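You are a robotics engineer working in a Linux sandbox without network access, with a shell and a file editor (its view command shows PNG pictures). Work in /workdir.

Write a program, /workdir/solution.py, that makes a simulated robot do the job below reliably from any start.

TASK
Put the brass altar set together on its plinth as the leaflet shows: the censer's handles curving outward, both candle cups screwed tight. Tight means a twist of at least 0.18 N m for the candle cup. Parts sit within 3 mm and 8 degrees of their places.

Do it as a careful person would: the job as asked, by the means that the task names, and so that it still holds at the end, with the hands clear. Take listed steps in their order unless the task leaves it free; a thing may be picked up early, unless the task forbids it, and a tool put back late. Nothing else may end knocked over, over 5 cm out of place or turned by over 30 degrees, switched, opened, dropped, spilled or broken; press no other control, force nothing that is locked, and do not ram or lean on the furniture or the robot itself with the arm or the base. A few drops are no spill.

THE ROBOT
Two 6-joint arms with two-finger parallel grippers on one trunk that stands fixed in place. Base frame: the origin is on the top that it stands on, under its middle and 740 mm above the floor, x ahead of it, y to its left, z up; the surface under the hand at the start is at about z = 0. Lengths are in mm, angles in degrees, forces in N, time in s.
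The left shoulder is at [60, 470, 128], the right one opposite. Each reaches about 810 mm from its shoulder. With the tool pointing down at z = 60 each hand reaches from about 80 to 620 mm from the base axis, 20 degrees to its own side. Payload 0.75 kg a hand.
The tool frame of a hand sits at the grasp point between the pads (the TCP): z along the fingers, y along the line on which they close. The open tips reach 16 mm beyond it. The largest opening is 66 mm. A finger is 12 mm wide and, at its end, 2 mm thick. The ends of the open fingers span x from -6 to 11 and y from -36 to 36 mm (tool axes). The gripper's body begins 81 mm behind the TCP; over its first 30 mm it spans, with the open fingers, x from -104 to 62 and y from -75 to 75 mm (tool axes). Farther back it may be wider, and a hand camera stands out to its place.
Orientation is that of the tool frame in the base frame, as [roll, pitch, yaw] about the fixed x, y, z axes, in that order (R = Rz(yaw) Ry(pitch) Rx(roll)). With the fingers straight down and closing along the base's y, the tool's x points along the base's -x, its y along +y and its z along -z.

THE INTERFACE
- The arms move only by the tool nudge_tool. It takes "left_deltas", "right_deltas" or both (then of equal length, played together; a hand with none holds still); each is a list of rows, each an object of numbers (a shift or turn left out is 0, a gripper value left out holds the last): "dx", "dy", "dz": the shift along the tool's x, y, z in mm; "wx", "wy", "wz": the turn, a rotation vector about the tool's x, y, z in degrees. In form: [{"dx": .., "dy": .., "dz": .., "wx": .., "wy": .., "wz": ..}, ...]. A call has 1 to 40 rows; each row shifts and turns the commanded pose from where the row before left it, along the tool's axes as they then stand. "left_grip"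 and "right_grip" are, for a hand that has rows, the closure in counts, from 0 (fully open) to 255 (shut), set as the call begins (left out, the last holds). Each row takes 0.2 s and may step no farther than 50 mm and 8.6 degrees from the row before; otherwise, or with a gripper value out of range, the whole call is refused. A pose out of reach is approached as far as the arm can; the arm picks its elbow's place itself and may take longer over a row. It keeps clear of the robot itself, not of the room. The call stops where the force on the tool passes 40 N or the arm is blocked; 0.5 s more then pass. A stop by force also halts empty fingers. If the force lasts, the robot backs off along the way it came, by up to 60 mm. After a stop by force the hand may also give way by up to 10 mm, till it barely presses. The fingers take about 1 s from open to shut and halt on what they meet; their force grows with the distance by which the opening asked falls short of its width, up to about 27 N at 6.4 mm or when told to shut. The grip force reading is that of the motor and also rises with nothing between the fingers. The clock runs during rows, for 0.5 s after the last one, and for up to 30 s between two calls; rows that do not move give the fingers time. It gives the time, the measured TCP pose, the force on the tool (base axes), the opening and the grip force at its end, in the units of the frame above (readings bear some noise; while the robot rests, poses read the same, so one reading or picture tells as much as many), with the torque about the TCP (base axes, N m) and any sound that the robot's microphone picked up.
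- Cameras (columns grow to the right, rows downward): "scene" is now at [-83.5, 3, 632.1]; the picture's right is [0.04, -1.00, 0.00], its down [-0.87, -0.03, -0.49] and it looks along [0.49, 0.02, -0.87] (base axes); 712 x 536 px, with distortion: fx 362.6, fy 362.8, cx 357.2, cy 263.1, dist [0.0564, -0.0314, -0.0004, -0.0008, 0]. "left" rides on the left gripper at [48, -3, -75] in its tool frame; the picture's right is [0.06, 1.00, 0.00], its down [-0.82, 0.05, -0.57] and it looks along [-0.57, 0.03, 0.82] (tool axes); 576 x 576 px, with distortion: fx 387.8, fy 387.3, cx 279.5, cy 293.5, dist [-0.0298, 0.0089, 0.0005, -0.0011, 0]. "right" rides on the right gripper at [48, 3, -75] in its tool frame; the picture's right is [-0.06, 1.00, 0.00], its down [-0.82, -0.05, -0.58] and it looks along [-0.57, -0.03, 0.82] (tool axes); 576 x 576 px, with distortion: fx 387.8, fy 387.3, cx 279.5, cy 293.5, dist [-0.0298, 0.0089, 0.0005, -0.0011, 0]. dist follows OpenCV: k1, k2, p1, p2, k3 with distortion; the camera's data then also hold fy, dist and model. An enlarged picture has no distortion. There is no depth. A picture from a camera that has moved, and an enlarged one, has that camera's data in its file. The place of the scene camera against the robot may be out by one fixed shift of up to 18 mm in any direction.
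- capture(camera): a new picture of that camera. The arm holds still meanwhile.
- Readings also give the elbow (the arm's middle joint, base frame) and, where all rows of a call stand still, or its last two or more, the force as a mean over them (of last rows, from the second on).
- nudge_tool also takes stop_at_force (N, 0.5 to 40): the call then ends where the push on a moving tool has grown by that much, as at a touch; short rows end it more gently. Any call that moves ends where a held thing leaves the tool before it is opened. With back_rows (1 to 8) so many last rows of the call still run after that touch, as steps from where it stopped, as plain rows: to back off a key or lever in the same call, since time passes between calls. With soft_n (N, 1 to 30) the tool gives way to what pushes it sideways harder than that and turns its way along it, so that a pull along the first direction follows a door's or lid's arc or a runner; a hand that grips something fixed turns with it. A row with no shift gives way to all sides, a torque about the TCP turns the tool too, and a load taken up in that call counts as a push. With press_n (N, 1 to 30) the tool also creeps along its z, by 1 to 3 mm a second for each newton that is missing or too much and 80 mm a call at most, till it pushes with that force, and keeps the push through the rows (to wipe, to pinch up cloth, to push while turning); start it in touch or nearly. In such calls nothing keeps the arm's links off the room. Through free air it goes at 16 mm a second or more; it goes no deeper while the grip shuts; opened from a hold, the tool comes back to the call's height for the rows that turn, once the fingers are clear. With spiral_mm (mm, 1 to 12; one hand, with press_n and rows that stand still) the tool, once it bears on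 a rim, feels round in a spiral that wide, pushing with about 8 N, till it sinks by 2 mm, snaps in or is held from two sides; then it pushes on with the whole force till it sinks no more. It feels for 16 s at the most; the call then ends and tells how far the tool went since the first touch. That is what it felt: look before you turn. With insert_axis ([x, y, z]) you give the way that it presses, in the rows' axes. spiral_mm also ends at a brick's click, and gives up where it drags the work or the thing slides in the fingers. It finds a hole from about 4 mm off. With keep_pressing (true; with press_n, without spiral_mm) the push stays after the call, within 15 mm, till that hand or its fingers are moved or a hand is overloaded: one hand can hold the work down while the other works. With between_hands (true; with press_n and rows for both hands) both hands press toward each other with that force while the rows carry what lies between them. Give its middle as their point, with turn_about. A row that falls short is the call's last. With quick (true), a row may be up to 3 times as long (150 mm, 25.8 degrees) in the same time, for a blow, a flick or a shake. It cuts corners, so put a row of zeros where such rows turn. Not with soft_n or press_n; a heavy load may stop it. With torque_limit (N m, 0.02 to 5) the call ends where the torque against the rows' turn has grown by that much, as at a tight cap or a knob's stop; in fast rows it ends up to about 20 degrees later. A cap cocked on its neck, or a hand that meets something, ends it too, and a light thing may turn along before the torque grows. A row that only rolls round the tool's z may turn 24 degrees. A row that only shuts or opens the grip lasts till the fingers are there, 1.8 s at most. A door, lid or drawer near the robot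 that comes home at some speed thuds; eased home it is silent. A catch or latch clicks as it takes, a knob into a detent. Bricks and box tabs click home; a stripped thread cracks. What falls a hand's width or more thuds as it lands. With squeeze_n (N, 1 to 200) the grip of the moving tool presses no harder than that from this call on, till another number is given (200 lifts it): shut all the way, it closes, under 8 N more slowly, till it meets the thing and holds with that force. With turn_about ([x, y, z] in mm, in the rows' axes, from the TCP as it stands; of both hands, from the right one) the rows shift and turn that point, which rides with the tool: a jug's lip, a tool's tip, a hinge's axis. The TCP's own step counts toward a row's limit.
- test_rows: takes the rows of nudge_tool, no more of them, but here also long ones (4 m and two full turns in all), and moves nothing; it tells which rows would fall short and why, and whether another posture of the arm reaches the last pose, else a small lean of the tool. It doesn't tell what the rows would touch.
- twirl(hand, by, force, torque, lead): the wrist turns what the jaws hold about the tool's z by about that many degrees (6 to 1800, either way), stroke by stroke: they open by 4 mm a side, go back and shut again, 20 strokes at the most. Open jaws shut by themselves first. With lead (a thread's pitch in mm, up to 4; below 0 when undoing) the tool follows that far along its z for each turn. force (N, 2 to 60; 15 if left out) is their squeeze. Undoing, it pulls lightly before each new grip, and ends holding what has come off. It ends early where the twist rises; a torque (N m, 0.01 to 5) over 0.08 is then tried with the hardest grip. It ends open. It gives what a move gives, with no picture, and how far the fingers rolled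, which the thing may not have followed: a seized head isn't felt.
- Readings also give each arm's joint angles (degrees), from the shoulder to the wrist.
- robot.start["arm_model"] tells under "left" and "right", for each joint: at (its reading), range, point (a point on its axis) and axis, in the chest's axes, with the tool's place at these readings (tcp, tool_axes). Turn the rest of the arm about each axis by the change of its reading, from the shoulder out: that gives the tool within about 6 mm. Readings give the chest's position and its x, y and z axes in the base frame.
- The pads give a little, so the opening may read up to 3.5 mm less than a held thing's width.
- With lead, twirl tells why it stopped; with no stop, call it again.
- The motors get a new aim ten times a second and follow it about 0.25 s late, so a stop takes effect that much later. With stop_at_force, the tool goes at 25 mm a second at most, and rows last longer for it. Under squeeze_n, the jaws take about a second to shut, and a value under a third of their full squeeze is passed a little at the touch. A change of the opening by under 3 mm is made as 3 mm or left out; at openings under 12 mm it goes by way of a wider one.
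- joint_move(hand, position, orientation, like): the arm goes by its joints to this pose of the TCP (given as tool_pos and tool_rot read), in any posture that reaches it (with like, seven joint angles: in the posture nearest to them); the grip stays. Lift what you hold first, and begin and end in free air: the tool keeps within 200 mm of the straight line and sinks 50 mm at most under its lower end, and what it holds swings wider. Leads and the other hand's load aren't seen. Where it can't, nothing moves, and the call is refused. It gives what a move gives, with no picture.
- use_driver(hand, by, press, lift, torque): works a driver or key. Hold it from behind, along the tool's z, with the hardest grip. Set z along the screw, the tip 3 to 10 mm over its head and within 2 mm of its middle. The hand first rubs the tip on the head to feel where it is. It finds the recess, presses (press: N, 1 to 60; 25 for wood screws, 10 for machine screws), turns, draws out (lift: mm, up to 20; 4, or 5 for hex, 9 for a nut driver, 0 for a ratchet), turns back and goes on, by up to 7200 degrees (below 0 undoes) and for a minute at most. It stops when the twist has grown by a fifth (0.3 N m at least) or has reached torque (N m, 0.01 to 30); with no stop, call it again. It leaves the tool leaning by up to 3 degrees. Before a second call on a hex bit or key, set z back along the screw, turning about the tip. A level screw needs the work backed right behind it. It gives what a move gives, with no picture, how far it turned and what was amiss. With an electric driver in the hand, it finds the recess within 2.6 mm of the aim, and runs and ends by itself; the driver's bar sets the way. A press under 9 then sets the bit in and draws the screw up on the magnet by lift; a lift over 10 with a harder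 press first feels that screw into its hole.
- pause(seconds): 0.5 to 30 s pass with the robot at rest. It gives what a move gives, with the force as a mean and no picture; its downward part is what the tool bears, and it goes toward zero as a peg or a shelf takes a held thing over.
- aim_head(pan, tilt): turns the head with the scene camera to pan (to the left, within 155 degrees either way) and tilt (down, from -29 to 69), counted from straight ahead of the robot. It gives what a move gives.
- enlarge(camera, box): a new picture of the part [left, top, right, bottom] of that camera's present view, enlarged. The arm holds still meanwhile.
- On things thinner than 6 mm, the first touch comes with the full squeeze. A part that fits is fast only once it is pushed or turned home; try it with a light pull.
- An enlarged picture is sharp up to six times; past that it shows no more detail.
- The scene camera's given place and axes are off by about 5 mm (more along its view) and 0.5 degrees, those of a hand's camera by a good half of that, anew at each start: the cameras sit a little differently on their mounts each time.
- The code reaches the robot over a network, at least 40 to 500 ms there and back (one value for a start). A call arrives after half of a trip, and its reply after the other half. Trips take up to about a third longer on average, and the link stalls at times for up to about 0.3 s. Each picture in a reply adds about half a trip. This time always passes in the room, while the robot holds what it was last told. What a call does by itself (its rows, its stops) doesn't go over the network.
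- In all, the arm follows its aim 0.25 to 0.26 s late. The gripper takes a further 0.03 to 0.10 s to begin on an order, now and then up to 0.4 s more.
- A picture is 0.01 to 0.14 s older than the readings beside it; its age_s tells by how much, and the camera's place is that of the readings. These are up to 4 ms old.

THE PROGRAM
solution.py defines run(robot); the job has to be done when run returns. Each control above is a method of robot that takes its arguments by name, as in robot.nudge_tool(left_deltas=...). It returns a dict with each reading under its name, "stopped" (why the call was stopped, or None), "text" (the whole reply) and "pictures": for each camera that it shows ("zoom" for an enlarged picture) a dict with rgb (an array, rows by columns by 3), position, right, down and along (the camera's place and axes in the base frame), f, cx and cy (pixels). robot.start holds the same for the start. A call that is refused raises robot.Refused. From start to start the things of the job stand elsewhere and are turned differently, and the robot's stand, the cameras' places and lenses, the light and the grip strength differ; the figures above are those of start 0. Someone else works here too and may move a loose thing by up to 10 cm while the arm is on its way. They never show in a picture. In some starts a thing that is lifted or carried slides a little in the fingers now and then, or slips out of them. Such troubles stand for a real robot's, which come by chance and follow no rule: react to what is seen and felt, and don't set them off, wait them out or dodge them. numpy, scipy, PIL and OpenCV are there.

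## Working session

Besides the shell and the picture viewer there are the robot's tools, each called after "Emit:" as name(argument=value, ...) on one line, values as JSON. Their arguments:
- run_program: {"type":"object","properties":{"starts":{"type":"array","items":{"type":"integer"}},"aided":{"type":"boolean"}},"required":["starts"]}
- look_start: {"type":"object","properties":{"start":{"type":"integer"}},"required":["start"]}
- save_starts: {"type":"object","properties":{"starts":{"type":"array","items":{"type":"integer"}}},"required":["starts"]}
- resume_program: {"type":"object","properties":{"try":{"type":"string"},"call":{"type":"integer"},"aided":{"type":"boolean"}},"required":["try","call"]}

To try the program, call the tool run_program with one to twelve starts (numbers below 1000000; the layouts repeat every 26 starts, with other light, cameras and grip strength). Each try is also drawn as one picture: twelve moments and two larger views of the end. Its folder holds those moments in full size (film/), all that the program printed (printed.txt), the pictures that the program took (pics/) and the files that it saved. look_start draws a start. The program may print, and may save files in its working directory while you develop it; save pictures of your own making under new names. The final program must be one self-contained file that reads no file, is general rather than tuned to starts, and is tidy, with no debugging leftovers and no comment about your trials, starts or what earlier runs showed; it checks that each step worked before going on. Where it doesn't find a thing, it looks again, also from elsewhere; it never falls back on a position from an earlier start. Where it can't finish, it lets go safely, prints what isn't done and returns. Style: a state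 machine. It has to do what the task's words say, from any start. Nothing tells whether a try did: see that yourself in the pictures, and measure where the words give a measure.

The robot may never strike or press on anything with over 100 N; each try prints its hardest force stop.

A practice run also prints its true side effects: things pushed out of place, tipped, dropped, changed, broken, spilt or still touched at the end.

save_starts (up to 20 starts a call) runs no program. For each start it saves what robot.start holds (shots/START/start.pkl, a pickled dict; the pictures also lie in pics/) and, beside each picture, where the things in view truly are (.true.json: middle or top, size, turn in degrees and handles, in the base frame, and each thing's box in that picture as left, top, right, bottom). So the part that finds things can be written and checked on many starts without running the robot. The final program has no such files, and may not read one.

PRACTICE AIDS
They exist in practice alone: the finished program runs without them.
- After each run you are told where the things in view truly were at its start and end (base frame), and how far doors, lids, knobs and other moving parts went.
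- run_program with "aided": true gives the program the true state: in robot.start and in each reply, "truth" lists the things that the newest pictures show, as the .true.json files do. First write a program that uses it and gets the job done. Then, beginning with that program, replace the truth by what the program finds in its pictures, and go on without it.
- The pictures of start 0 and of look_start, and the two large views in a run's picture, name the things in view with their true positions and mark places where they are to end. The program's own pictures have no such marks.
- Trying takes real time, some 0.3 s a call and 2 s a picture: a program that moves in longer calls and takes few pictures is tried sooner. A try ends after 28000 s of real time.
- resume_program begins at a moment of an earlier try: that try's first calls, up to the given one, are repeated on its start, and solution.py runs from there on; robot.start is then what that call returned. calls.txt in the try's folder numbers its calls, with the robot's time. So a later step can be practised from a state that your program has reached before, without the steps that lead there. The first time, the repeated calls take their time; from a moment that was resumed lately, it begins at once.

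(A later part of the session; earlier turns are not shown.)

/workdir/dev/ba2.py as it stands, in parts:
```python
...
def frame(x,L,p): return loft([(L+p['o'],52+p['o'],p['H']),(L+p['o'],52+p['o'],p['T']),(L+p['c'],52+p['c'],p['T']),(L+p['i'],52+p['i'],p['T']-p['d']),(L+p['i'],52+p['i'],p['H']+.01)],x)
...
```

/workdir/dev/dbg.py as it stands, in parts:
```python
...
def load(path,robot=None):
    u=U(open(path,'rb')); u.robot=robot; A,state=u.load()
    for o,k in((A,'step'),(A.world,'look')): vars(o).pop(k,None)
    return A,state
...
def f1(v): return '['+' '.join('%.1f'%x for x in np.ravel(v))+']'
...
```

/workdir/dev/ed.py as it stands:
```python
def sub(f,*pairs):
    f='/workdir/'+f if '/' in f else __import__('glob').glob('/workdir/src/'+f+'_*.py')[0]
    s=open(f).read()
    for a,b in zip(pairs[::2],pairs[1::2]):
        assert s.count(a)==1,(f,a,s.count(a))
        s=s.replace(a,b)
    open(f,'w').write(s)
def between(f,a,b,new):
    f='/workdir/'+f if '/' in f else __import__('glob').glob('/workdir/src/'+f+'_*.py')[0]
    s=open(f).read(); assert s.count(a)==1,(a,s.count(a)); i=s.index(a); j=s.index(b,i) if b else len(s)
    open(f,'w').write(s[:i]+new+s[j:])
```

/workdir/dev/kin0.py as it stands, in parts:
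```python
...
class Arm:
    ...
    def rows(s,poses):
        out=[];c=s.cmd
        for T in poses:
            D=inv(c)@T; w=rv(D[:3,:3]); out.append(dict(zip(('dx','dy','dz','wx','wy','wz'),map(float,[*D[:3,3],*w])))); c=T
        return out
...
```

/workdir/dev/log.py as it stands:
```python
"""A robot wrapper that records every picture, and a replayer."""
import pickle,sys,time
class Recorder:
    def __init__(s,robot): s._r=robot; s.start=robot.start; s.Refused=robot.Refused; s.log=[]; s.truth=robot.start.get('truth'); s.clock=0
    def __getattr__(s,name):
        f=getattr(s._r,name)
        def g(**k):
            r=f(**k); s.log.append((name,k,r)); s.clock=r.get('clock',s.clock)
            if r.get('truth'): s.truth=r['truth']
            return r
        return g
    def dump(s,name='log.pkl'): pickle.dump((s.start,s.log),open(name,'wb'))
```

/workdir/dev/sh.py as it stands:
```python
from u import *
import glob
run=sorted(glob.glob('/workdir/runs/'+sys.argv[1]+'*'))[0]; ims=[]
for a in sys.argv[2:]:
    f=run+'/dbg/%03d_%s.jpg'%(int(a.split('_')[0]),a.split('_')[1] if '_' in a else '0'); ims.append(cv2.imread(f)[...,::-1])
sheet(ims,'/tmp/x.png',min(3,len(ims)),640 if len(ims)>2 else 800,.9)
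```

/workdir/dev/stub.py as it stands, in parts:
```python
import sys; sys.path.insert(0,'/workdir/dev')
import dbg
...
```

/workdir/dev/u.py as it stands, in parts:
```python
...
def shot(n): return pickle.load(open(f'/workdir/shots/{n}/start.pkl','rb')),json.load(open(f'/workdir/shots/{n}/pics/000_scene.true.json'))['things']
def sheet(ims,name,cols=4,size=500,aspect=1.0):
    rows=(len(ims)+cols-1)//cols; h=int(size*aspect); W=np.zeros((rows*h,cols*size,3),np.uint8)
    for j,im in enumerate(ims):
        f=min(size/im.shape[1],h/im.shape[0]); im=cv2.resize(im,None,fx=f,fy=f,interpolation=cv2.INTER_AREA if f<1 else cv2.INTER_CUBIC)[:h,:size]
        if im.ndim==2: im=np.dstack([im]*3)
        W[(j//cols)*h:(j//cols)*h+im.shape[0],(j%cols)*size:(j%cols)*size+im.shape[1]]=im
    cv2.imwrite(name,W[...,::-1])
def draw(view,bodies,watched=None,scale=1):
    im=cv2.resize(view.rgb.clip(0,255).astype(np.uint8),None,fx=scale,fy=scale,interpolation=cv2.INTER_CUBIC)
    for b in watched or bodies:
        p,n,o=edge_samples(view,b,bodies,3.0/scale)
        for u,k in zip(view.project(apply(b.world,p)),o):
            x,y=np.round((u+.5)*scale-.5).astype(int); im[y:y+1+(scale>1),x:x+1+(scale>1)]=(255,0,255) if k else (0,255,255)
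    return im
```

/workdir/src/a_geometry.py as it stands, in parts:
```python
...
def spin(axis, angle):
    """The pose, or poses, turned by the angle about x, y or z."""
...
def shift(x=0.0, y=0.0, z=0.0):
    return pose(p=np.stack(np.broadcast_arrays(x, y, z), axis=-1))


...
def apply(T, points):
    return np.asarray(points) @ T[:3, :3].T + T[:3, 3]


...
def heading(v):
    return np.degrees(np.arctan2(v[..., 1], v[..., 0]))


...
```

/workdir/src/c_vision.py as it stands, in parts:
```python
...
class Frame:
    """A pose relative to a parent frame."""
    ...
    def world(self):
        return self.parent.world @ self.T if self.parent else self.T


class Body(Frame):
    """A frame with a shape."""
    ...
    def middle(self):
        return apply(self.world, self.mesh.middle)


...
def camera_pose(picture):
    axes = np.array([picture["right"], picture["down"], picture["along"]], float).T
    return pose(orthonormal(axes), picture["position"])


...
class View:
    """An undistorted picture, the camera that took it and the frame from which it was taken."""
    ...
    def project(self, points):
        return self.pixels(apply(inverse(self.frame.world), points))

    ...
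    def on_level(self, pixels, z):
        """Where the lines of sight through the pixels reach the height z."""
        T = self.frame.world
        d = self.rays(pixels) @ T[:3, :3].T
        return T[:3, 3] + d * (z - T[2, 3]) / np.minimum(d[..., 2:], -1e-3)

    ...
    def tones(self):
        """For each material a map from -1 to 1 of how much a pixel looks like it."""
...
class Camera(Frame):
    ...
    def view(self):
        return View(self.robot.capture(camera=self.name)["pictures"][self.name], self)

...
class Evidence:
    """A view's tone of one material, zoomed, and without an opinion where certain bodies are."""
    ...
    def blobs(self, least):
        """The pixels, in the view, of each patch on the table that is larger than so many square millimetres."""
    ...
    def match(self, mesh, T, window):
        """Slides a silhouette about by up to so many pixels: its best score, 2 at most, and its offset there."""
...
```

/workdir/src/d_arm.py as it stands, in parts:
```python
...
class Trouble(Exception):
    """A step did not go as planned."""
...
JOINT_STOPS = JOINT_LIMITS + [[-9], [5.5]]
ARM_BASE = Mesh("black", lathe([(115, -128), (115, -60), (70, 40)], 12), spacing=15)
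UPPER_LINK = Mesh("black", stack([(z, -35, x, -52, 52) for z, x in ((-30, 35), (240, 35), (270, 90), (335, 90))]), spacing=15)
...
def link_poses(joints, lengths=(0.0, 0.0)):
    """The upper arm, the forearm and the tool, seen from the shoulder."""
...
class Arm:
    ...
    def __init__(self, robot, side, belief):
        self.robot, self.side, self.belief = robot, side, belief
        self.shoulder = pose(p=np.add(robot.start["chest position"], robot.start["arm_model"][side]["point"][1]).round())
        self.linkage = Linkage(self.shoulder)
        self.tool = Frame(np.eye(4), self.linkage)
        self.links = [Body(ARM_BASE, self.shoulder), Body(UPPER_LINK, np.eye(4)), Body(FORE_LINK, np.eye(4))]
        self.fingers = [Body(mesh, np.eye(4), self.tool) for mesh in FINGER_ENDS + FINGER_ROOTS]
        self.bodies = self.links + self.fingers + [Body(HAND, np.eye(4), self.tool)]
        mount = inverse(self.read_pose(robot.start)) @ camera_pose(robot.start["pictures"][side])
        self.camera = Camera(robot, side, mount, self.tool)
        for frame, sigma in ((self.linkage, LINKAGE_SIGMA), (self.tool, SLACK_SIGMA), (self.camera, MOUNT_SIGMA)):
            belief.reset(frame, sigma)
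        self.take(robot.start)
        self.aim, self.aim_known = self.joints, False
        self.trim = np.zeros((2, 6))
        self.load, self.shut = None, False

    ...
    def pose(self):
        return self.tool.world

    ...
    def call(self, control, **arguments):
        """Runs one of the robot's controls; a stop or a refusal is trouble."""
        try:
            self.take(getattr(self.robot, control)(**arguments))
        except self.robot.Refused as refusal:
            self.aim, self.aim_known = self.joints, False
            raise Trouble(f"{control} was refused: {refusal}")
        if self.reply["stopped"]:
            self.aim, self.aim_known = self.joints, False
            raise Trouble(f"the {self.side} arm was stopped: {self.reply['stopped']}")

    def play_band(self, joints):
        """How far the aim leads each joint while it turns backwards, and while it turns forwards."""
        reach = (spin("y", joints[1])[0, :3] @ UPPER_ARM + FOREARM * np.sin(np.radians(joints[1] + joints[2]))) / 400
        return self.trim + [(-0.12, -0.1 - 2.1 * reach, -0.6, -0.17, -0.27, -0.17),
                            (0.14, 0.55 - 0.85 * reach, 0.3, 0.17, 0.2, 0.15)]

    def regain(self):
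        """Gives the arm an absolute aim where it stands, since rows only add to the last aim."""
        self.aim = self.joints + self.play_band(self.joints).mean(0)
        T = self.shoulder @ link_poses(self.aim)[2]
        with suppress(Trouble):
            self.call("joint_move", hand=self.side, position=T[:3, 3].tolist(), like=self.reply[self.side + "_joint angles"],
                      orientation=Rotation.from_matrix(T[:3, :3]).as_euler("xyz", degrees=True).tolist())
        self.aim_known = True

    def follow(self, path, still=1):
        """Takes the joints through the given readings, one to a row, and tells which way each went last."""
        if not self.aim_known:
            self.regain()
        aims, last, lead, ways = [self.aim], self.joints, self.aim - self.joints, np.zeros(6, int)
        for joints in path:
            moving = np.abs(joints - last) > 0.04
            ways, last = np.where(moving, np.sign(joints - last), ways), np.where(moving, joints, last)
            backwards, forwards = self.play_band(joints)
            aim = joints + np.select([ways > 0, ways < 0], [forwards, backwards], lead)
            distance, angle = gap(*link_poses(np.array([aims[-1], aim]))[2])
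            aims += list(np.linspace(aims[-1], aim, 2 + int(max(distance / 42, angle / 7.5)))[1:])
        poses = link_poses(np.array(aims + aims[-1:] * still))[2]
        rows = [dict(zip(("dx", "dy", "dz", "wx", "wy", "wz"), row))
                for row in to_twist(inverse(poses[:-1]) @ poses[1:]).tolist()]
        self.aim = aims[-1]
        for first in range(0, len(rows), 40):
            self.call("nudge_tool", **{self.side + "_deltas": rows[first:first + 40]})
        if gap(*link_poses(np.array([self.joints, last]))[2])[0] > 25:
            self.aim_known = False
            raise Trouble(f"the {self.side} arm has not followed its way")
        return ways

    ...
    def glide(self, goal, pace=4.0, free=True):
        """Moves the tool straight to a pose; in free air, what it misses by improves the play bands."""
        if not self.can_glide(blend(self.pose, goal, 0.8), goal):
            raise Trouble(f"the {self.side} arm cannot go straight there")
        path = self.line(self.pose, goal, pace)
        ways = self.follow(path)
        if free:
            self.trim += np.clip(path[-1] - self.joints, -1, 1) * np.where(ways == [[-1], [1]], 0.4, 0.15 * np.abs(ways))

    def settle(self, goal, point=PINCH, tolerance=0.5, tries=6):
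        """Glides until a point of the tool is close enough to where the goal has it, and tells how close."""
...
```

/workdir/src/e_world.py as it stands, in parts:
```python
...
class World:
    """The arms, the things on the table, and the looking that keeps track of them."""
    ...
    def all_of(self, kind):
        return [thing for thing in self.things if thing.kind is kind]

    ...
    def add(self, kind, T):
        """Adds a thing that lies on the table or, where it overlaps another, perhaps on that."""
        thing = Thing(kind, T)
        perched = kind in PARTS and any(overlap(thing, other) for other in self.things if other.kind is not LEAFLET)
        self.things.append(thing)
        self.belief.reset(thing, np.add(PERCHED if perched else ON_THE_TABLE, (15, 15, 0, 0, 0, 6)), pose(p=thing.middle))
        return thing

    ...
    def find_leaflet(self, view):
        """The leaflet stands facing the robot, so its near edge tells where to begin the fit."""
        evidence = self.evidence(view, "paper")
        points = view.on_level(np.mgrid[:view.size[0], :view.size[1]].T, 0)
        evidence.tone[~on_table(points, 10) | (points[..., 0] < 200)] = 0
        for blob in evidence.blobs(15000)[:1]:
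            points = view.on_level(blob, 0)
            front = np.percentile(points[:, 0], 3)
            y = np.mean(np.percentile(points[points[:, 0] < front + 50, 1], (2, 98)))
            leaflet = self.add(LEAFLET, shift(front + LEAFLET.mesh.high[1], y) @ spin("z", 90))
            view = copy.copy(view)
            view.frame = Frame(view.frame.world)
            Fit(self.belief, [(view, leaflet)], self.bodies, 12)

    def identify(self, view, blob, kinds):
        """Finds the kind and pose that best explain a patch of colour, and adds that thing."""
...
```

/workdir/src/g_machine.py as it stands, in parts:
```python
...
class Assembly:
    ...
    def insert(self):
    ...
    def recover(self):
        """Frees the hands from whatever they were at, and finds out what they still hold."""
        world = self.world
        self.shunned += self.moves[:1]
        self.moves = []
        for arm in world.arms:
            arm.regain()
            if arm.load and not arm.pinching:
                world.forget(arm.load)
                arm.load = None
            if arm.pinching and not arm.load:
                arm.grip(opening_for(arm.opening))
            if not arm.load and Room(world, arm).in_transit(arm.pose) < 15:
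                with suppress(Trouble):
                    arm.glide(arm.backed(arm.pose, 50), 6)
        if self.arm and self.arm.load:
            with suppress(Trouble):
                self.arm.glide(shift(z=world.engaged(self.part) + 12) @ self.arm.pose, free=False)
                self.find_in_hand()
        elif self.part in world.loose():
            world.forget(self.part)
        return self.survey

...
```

```bash
cd /workdir; grep -n "joint_move" runs/017_start1/calls.txt | head -8 | cut -c1-260; python - <<'E'
import pickle,numpy as np
L=pickle.load(open('/workdir/runs/017_start1/log.pkl','rb'))
for i,(n,k,r) in enumerate(L[:300]):
    if n=='joint_move':
        s=k['hand']; p=[x for _,_,x in L[:i] if s+'_tool_pos' in x]
        print(i,s,np.round(k['position'],1),'before',p[-1][s+'_tool_pos'] if p else '','after',r[s+'_tool_pos'],r['stopped'],r['text'].split('\n')[-1][:100])
print(L[293][2]['text'][-300:])
E
cd dev; python sh.py 017_start3 56 56_1 56_2 62 62_1 62_2
```

```text
1:1 1.0 s joint_move
7:7 12.9 s joint_move
245:245 457.4 s joint_move
246:246 458.5 s joint_move
276:276 526.9 s joint_move
295:295 584.0 s joint_move
296:296 585.2 s joint_move
329:329 658.5 s joint_move
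0 left [353.  405.6 316.8] before  after [355.4, 404.8, 311.2] None head pan, tilt: [-1.0, 67.2]
6 right [288.8 -11.3 233.3] before [289.9, -9.2, 216.5] after [290.1, -9.7, 216.6] None head pan, tilt: [-1.0, 67.2]
244 left [293.  462.6 282.9] before [290.9, 463.8, 277.1] after [291.4, 462.5, 278.4] None stops so far: 1, the hardest at 47 N
245 right [ 481.8 -332.8   24.1] before [477.5, -334.6, 16.2] after [478.3, -334.0, 16.1] None stops so far: 1, the hardest at 47 N
275 right [172.2 -46.5 206.9] before [180.4, -49.4, 213.5] after [174.1, -47.2, 206.0] None stops so far: 1, the hardest at 47 N
294 left [295.1 468.6 279.8] before [293.0, 468.9, 277.1] after [293.4, 469.0, 277.2] None stops so far: 1, the hardest at 47 N
295 right [207.3  24.3  21.4] before [217.3, 22.0, 23.6] after [208.7, 23.0, 18.8] None stops so far: 1, the hardest at 47 N
 39.8, 0.0, 69.2, -2.4, 72.6, 89.0]
right_elbow: [128.8, -242.0, 320.0]
right joints allow a turn about the tool's z of: [80.0, -260.0]
chest position: [-0.1, -0.1, 127.9]
chest axes: [[1.0, 0.0, 0.0], [0.0, 1.0, 0.0], [0.0, 0.0, 1.0]]
head pan, tilt: [8.1, 57.9]
stops so far: 1, the hardest at 47 N
```

View /tmp/x.png

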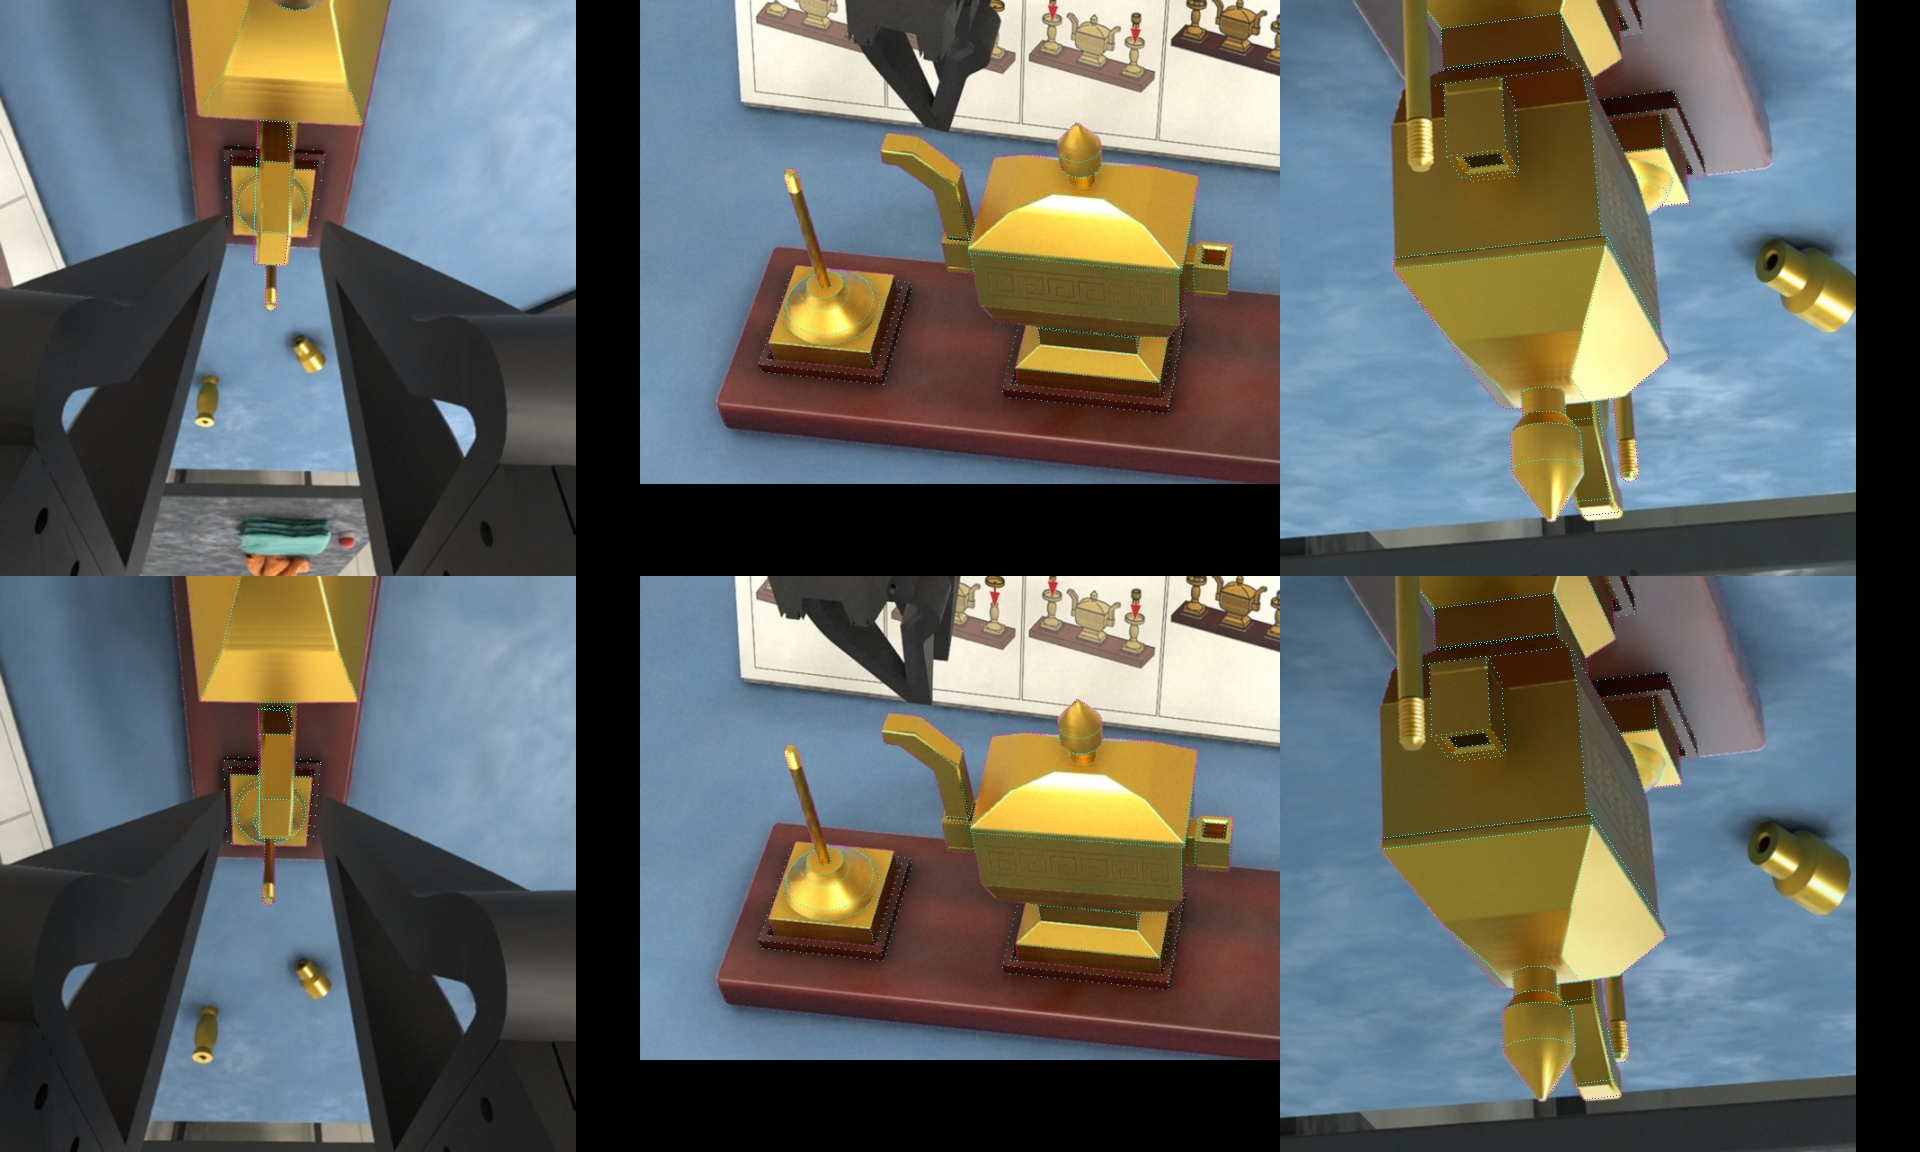

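```bash
cd /workdir; sed -n '/^\[27[5-9] /,/^\[30[0-9] /p' runs/017_start5/trace.txt | cut -c1-170 | head -24; grep "forget leaf" runs/017_start5/trace.txt; cd dev; cat > t26.py <<'E'
from dbg import *
for run in ('014_start0','017_start5','017_start3','017_start1'):
    fs=sorted(glob.glob(f'/workdir/runs/{run}/snap/*.pkl')); fs=[f for f in fs if int(os.path.basename(f)[:4])<(600 if '014' in run else 300)]
    T=np.array([[a.trim for a in load(f)[0].world.arms] for f in fs[::3]])
    print(run,np.abs(T).max((0,2)).round(2).tolist())
E
python t26.py; cat rl.py
```

```text
[278 462s 391r] release 
   look 49 s4.6 handle:91/95/65 plinth:91/87/67 foot:58/92/76 stand:-/87/73 bowl:100/85/80 lid:100/89/85 
      offset [-0.6 1.5 0.2 1.4 3.3 0.4]
[283 469s 399r] choose 
   forget handle [530.2 42.7 5.7]
[283 469s 399r] search 
   found handle q0.71 [529.5 43.5 5.8] tilt 90
[287 482s 407r] survey 
   look 50 s1.6 plinth:79 foot:55 foot:66 bowl:88 lid:100 handle:100 NOT stand
[289 486s 409r] choose 
   forget handle [529.5 43.5 5.8]
[289 486s 410r] search 
   found handle q0.85 [529.6 40.6 5.8] tilt 90
[292 489s 413r] survey 
   look 51 s1.3 plinth:77 foot:55 foot:68 bowl:82 lid:95 handle:100 NOT stand
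[294 492s 414r] choose 
   forget handle [529.6 40.6 5.8]
[294 492s 415r] search 
   found handle q0.77 [529.3 42.5 5.8] tilt 90
[297 494s 418r] survey 
   look 52 s1.0 plinth:81 foot:66 foot:62 bowl:76 lid:95 handle:100 NOT stand
[299 497s 420r] choose 
   forget handle [529.3 42.5 5.8]
[299 497s 420r] search 
   forget leaflet [675.4 90.0 132.4]
014_start0 [[0.23, 0.64, 0.76, 0.32, 0.48, 0.24], [0.17, 0.48, 0.89, 0.31, 0.6, 0.36]]
017_start5 [[0.14, 0.5, 0.48, 0.18, 0.37, 0.26], [0.13, 0.67, 0.74, 0.22, 0.13, 0.36]]
017_start3 [[0.19, 0.55, 0.93, 0.14, 0.27, 0.35], [0.07, 0.35, 0.3, 0.4, 0.35, 0.22]]
017_start1 [[0.29, 0.52, 0.87, 0.31, 0.34, 0.44], [1.65, 3.1, 0.32, 0.19, 0.72, 0.39]]
"""Replays single looks: rl.py RUN n n ... (sheet of the last ones in /tmp/x.png)"""
from dbg import *
def replay(run,n,extra=True,draws=None):
    w,views,watched,a=prior(run,n)
    if extra and len(views)>1: watched=list(dict.fromkeys(watched+list(w.seated.values())))
    t=time.time(); ok=w.look(views,watched,*a); f=w.fit; part=watched[0]
    txt=' '.join(f"{name(b)}:"+'/'.join('%d'%(100*f.agreement(b,v)[0]) if f.agreement(b,v)[1] else '-' for v in views) for b in ok)
    bad=[name(b) for b in watched if b not in ok and any(v.shows(b) for v in views)]
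    offs=[to_twist(inverse(nearest_copy(part.kind,w.seat(k),part.world))@part.world) for k,p in PLACES.items() if p.kind is getattr(part,'kind',0) and (p.bearer is None or p.bearer in w.seated)]
    print(n,'%.1fs s%.1f'%(time.time()-t,f.surprise),f1(min(offs,key=lambda o:np.hypot(*o[:2]))) if offs else '',txt,'NOT' if bad else '',*bad)
    if draws is not None: draws+=[draw(v,w.bodies,[b for b in watched if v.shows(b)]) for v in views]
    return w,views,watched
if __name__=='__main__':
    ims=[]
    for n in sys.argv[2:]: replay(sys.argv[1],int(n),draws=ims)
    sheet(ims[-6:],'/tmp/x.png',3,600,.96)
```

```bash
cd /workdir; cat > /tmp/e4.py <<'E'
import sys; sys.path.insert(0,'/workdir/dev')
from ed import *
sub('c','''                "grey":''','''                "table": (-0.2 - red - yellow) / 0.1,
                "grey":''')
between('e','''        evidence = self.evidence(view, "paper")''','''        for blob in evidence.blobs(15000)''','''        blue = Evidence(view, "table", [], 1.0).blobs(50000)
        top = np.zeros(view.size[::-1], np.uint8)
        cv2.fillConvexPoly(top, cv2.convexHull(np.vstack(blue).astype(np.int32)), 1)
        evidence = self.evidence(view, "paper")
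        evidence.tone[cv2.erode(top, np.ones((13, 13))) == 0] = 0
''')
sub('e','evidence.blobs(15000)','evidence.blobs(10000)')
sub('d','''        self.aim = self.joints + self.play_band(self.joints).mean(0)
        T = self.shoulder @ link_poses(self.aim)[2]
''','''        aim = self.joints + self.play_band(self.joints).mean(0)
        T = self.shoulder @ link_poses(aim)[2]
''','''degrees=True).tolist())
        self.aim_known = True''','''degrees=True).tolist())
            self.aim = aim
        self.aim_known = True''',
'''            self.aim, self.aim_known = self.joints, False
            raise Trouble(f"{control} was refused''','''            raise Trouble(f"{control} was refused''',
'''        self.aim = aims[-1]
        for first in range(0, len(rows), 40):
            self.call("nudge_tool", **{self.side + "_deltas": rows[first:first + 40]})
''','''        for first in range(0, len(rows), 40):
            self.call("nudge_tool", **{self.side + "_deltas": rows[first:first + 40]})
            self.aim = aims[min(first + 40, len(aims) - 1)]
''','''0.15 * np.abs(ways))
''','''0.15 * np.abs(ways))
            self.trim = np.clip(self.trim, -MOST_TRIM, MOST_TRIM)
''','ARM_BASE =','MOST_TRIM = np.array([0.3, 0.7, 1.0, 0.5, 0.6, 0.5])\nARM_BASE =')
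sub('g','''            arm.regain()
            if arm.load and''','''            if arm.load and''')
E
python /tmp/e4.py; cd dev; cat > t27.py <<'E'
from dbg import *
ims=[]; out={}
for n in range(26):
    s,truth=shot(n); R=type('R',(),dict(start=s)); w=World(R); p=s['pictures']['scene']; w.head.T=camera_pose(p); v=View(p,w.eye)
    w.find_leaflet(v); L=w.all_of(LEAFLET)
    if L: out[n]=L[0].world
    print(n,f1(L[0].middle[:2])+' %.0f'%heading(L[0].world[:3,0]) if L else None,[(o['centre'][:2],o['yaw']) for o in truth if 'leaf' in o['name']],end=' | ')
    if n in(2,3,4,5,8,9,11,12,17,20,24,6): ims.append(draw(v,w.bodies,L)[:330] if L else v.rgb.astype(np.uint8)[:330])
pickle.dump(out,open('leaflets.pkl','wb')); sheet(ims,'/tmp/x.png',3,600,.47)
for n in (1,3,5,6):
    f=sorted(glob.glob(f'/workdir/runs/017_start{n}/pics/*_scene.png'))[1]; p=json.load(open(f[:-3]+'json')); p['rgb']=cv2.imread(f)[...,::-1]
    s,truth=shot(n); w=World(type('R',(),dict(start=s))); w.head.T=camera_pose(p); w.find_leaflet(View(p,w.eye)); L=w.all_of(LEAFLET)
    print('\n',n,f1(L[0].middle[:2])+' %.0f'%heading(L[0].world[:3,0]),end='')
E
python t27.py
```

```text
0 [679.7 150.8] 90 [([659.0, 61.0], -90.0)] | 1 [635.3 200.6] 92 [([616.0, 52.0], -88.0)] | 2 [660.6 116.6] 93 [] | 3 [693.6 162.5] 88 [] | 4 [674.1 87.1] 89 [] | 5 [675.1 90.2] 93 [] | 6 [586.1 237.6] 88 [([567.0, 155.0], -92.0)] | 7 [567.8 97.6] 91 [([549.0, 100.0], -90.0)] | 8 [622.8 78.0] 91 [] | 9 [668.2 75.9] 89 [] | 10 [638.5 190.3] 95 [([631.0, 94.0], -85.0)] | 11 [678.3 117.7] 90 [] | 12 [655.5 63.9] 87 [] | 13 [620.3 261.6] 91 [([602.0, 135.0], -89.0)] | 14 [680.6 217.3] 90 [([652.0, 90.0], -91.0)] | 15 [692.5 232.9] 91 [([671.0, 109.0], -88.0)] | 16 [647.7 85.3] 93 [([637.0, 8.0], -87.0)] | 17 [546.0 100.3] 88 [] | 18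 [564.2 58.0] 93 [([554.0, 69.0], -87.0)] | 19 None [([623.0, -6.0], -89.0)] | 20 [682.8 59.0] 91 [] | 21 [683.8 170.9] 90 [([668.0, 78.0], -90.0)] | 22 [682.7 244.9] 92 [([666.0, 128.0], -88.0)] | 23 [618.3 133.0] 88 [([596.0, 136.0], -91.0)] | 24 [693.0 127.2] 90 [] | 25 [637.4 124.6] 86 [([607.0, 42.0], -94.0)] | 
 1 [632.7 200.1] 92
 3 [693.7 162.4] 88
 5 [675.5 90.0] 93
 6 [585.8 243.1] 88
```

View /tmp/x.png

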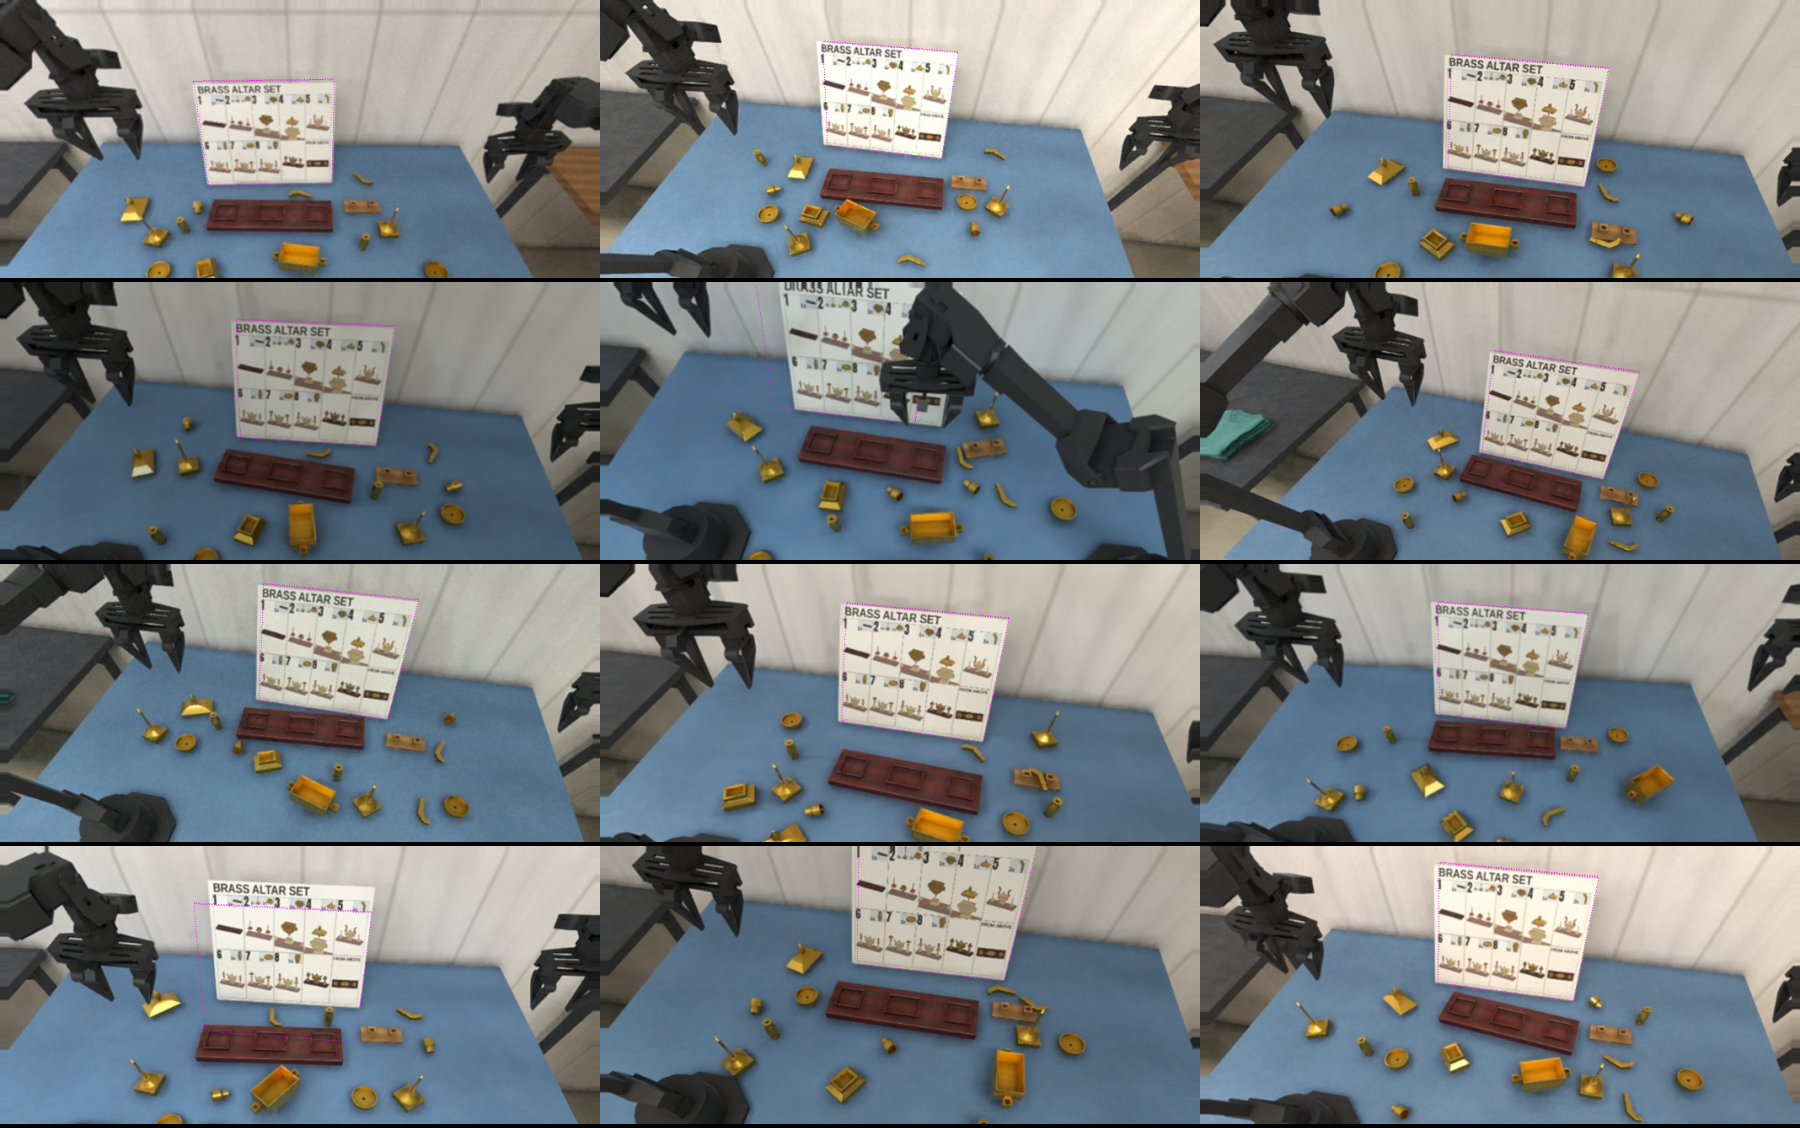

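```bash
cd /workdir; cat > /tmp/e5.py <<'E'
import sys; sys.path.insert(0,'/workdir/dev')
from ed import *
between('e','''    def find_leaflet(''','''    def identify(''','''    def find_leaflet(self, view):
        """The leaflet stands facing the robot; it is as pale as the wall, so only what is over the table counts."""
        blue = Evidence(view, "table", [], 1.0).blobs(20000)
        top = np.zeros(view.size[::-1], np.uint8)
        cv2.fillConvexPoly(top, cv2.convexHull(np.vstack(blue).astype(np.int32)), 1)
        evidence = self.evidence(view, "paper")
        evidence.tone[cv2.erode(top, np.ones((7, 7))) == 0] = 0
        T = shift(TABLE[1, 0] - LEAFLET.mesh.high[1]) @ spin("z", 90)
        for window in (200, 40, 15):
            front = apply(T, (0, LEAFLET.mesh.high[1], 0))
            score, offset = evidence.match(LEAFLET.mesh, T, window)
            T = pose(p=view.on_level(view.project(front) + offset, 0) - front) @ T
        if score > 0.1:
            view = copy.copy(view)
            view.frame = Frame(view.frame.world)
            Fit(self.belief, [(view, self.add(LEAFLET, T))], self.bodies, 7)

''')
E
python /tmp/e5.py; cd dev; sed -i 's/^        if score > 0.1:/        print("%.2f"%score,end=" ")\n&/' ../src/e_world.py; python t27.py;  sed -i '/print("%.2f"%score/d' ../src/e_world.py
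```

```text
0.49 0 [627.9 54.3] 91 [([659.0, 61.0], -90.0)] | 0.43 1 [603.1 62.0] 93 [([616.0, 52.0], -88.0)] | 0.61 2 [644.4 115.9] 92 [] | 0.67 3 [693.6 162.5] 88 [] | 0.64 4 [614.3 95.1] 88 [] | 0.61 5 [619.7 85.9] 98 [] | 0.50 6 [583.6 176.8] 88 [([567.0, 155.0], -92.0)] | 0.73 7 [511.0 104.8] 89 [([549.0, 100.0], -90.0)] | 0.78 8 [611.0 83.6] 95 [] | 0.67 9 [598.6 86.3] 89 [] | 0.47 10 [579.1 77.4] 95 [([631.0, 94.0], -85.0)] | 0.65 11 [678.3 117.6] 90 [] | 0.72 12 [598.4 73.3] 86 [] | 0.44 13 [570.5 124.6] 92 [([602.0, 135.0], -89.0)] | 0.40 14 [556.1 74.0] 90 [([652.0, 90.0], -91.0)] | 0.40 15 [691.9 259.7] 91 [([671.0, 109.0], -88.0)] | 0.49 16 [650.8 26.5] 93 [([637.0, 8.0], -87.0)] | 0.60 17 [647.3 87.0] 90 [] | 0.66 18 [526.9 64.3] 92 [([554.0, 69.0], -87.0)] | 0.31 19 [522.7 -27.5] 91 [([623.0, -6.0], -89.0)] | 0.61 20 [643.6 64.9] 91 [] | 0.49 21 [684.4 99.4] 90 [([668.0, 78.0], -90.0)] | 0.45 22 [536.0 90.2] 93 [([666.0, 128.0], -88.0)] | 0.63 23 [558.2 138.2] 86 [([596.0, 136.0], -91.0)] | 0.60 24 [693.0 127.2] 90 [] | 0.50 25 [572.1 37.7] 84 [([607.0, 42.0], -94.0)] | 0.44 
 1 [577.7 55.6] 920.67 
 3 [693.7 162.4] 880.59 
 5 [616.5 84.0] 960.54 
 6 [583.2 176.9] 88
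```

```bash
cd /workdir; cat > /tmp/e5.py <<'E'
import sys; sys.path.insert(0,'/workdir/dev')
from ed import *
between('e','''    def find_leaflet(''','''    def identify(''','''    def find_leaflet(self, view):
        """The leaflet stands facing the robot. It is as pale as the wall, so it is found by the edges of its lower part."""
        half, front = LEAFLET.mesh.high[:2]
        lower = np.linspace((-half, front - 3, 5), (half, front - 3, 5), 15)
        side = np.linspace((half, front - 3, 5), (half, front - 28, 44), 6)
        edges = np.vstack([lower, side, side * (-1, 1, 1)])
        inward = np.repeat([(0, -6, 9), (-9, 0, 0), (9, 0, 0)], (15, 6, 6), axis=0)
        x, y, yaw = np.mgrid[440:780:8, -200:340:8, 82:99:4].reshape(3, -1)
        poses, tone = shift(x, y) @ spin("z", yaw), self.evidence(view, "paper").tone
        inside, outside = (cv2.remap(tone, view.project(points @ poses[:, :3, :3].transpose(0, 2, 1) + poses[:, None, :3, 3])
                                     .astype(np.float32), None, cv2.INTER_LINEAR) for points in (edges + inward, edges - inward))
        scores = np.mean(inside - outside, axis=1)
        if scores.max() > 0.5:
            view = copy.copy(view)
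            view.frame = Frame(view.frame.world)
            Fit(self.belief, [(view, self.add(LEAFLET, poses[scores.argmax()]))], self.bodies, 7)

''')
sub('c','''                "table": (-0.2 - red - yellow) / 0.1,
''','')
E
python /tmp/e5.py; cd dev; sed -i 's/^        if scores.max() > 0.5:/        print("%.2f"%scores.max(),end=" ")\n&/' ../src/e_world.py; python t27.py;  sed -i '/print("%.2f"%score/d' ../src/e_world.py
```

```text
1.32 0 [679.4 68.5] 90 [([659.0, 61.0], -90.0)] | 1.16 1 [640.1 73.1] 92 [([616.0, 52.0], -88.0)] | 1.88 2 [660.7 116.6] 93 [] | 1.91 3 [693.6 162.5] 88 [] | 1.84 4 [674.2 104.7] 89 [] | 1.93 5 [675.1 90.3] 93 [] | 1.41 6 [583.6 176.8] 88 [([567.0, 155.0], -92.0)] | 1.85 7 [567.6 97.6] 91 [([549.0, 100.0], -90.0)] | 1.81 8 [622.7 78.0] 91 [] | 1.68 9 [668.2 75.9] 89 [] | 1.16 10 [646.1 98.4] 95 [([631.0, 94.0], -85.0)] | 1.76 11 [678.3 117.7] 90 [] | 1.65 12 [656.2 81.2] 87 [] | 1.12 13 [622.1 143.6] 91 [([602.0, 135.0], -89.0)] | 1.05 14 [682.4 108.6] 91 [([652.0, 90.0], -91.0)] | 1.02 15 [694.9 122.7] 91 [([671.0, 109.0], -88.0)] | 1.42 16 [650.8 26.5] 93 [([637.0, 8.0], -87.0)] | 1.90 17 [674.7 83.3] 89 [] | 1.76 18 [564.1 58.1] 93 [([554.0, 69.0], -87.0)] | 0.80 19 [556.9 169.4] 87 [([623.0, -6.0], -89.0)] | 1.78 20 [682.8 59.1] 91 [] | 1.33 21 [684.4 99.4] 90 [([668.0, 78.0], -90.0)] | 1.06 22 [685.7 140.1] 92 [([666.0, 128.0], -88.0)] | 1.61 23 [618.2 133.0] 88 [([596.0, 136.0], -91.0)] | 1.82 24 [693.0 127.3] 90 [] | 1.63 25 [632.0 48.6] 86 [([607.0, 42.0], -94.0)] | 0.98 
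 1 [637.4 72.4] 921.90 
 3 [693.7 162.4] 881.93 
 5 [675.4 90.0] 931.44 
 6 [583.2 177.1] 88
```

```bash
cd /workdir/dev; cat > t28.py <<'E'
from dbg import *
Ls=pickle.load(open('leaflets.pkl','rb')); ims=[]
for n in (1,14,15,19,22,10):
    s,truth=shot(n); w=World(type('R',(),dict(start=s))); p=s['pictures']['scene']; w.head.T=camera_pose(p); v=View(p,w.eye)
    ims+=[np.vstack([draw(v,[Body(LEAFLET.mesh,Ls[n])])[:300],np.dstack([(v.tones['paper'][:300]*127+128).astype(np.uint8)]*3)])[:,100:612]]
sheet(ims,'/tmp/x.png',3,512,1.17)
E
python t28.py
```

```text
(no output)
```

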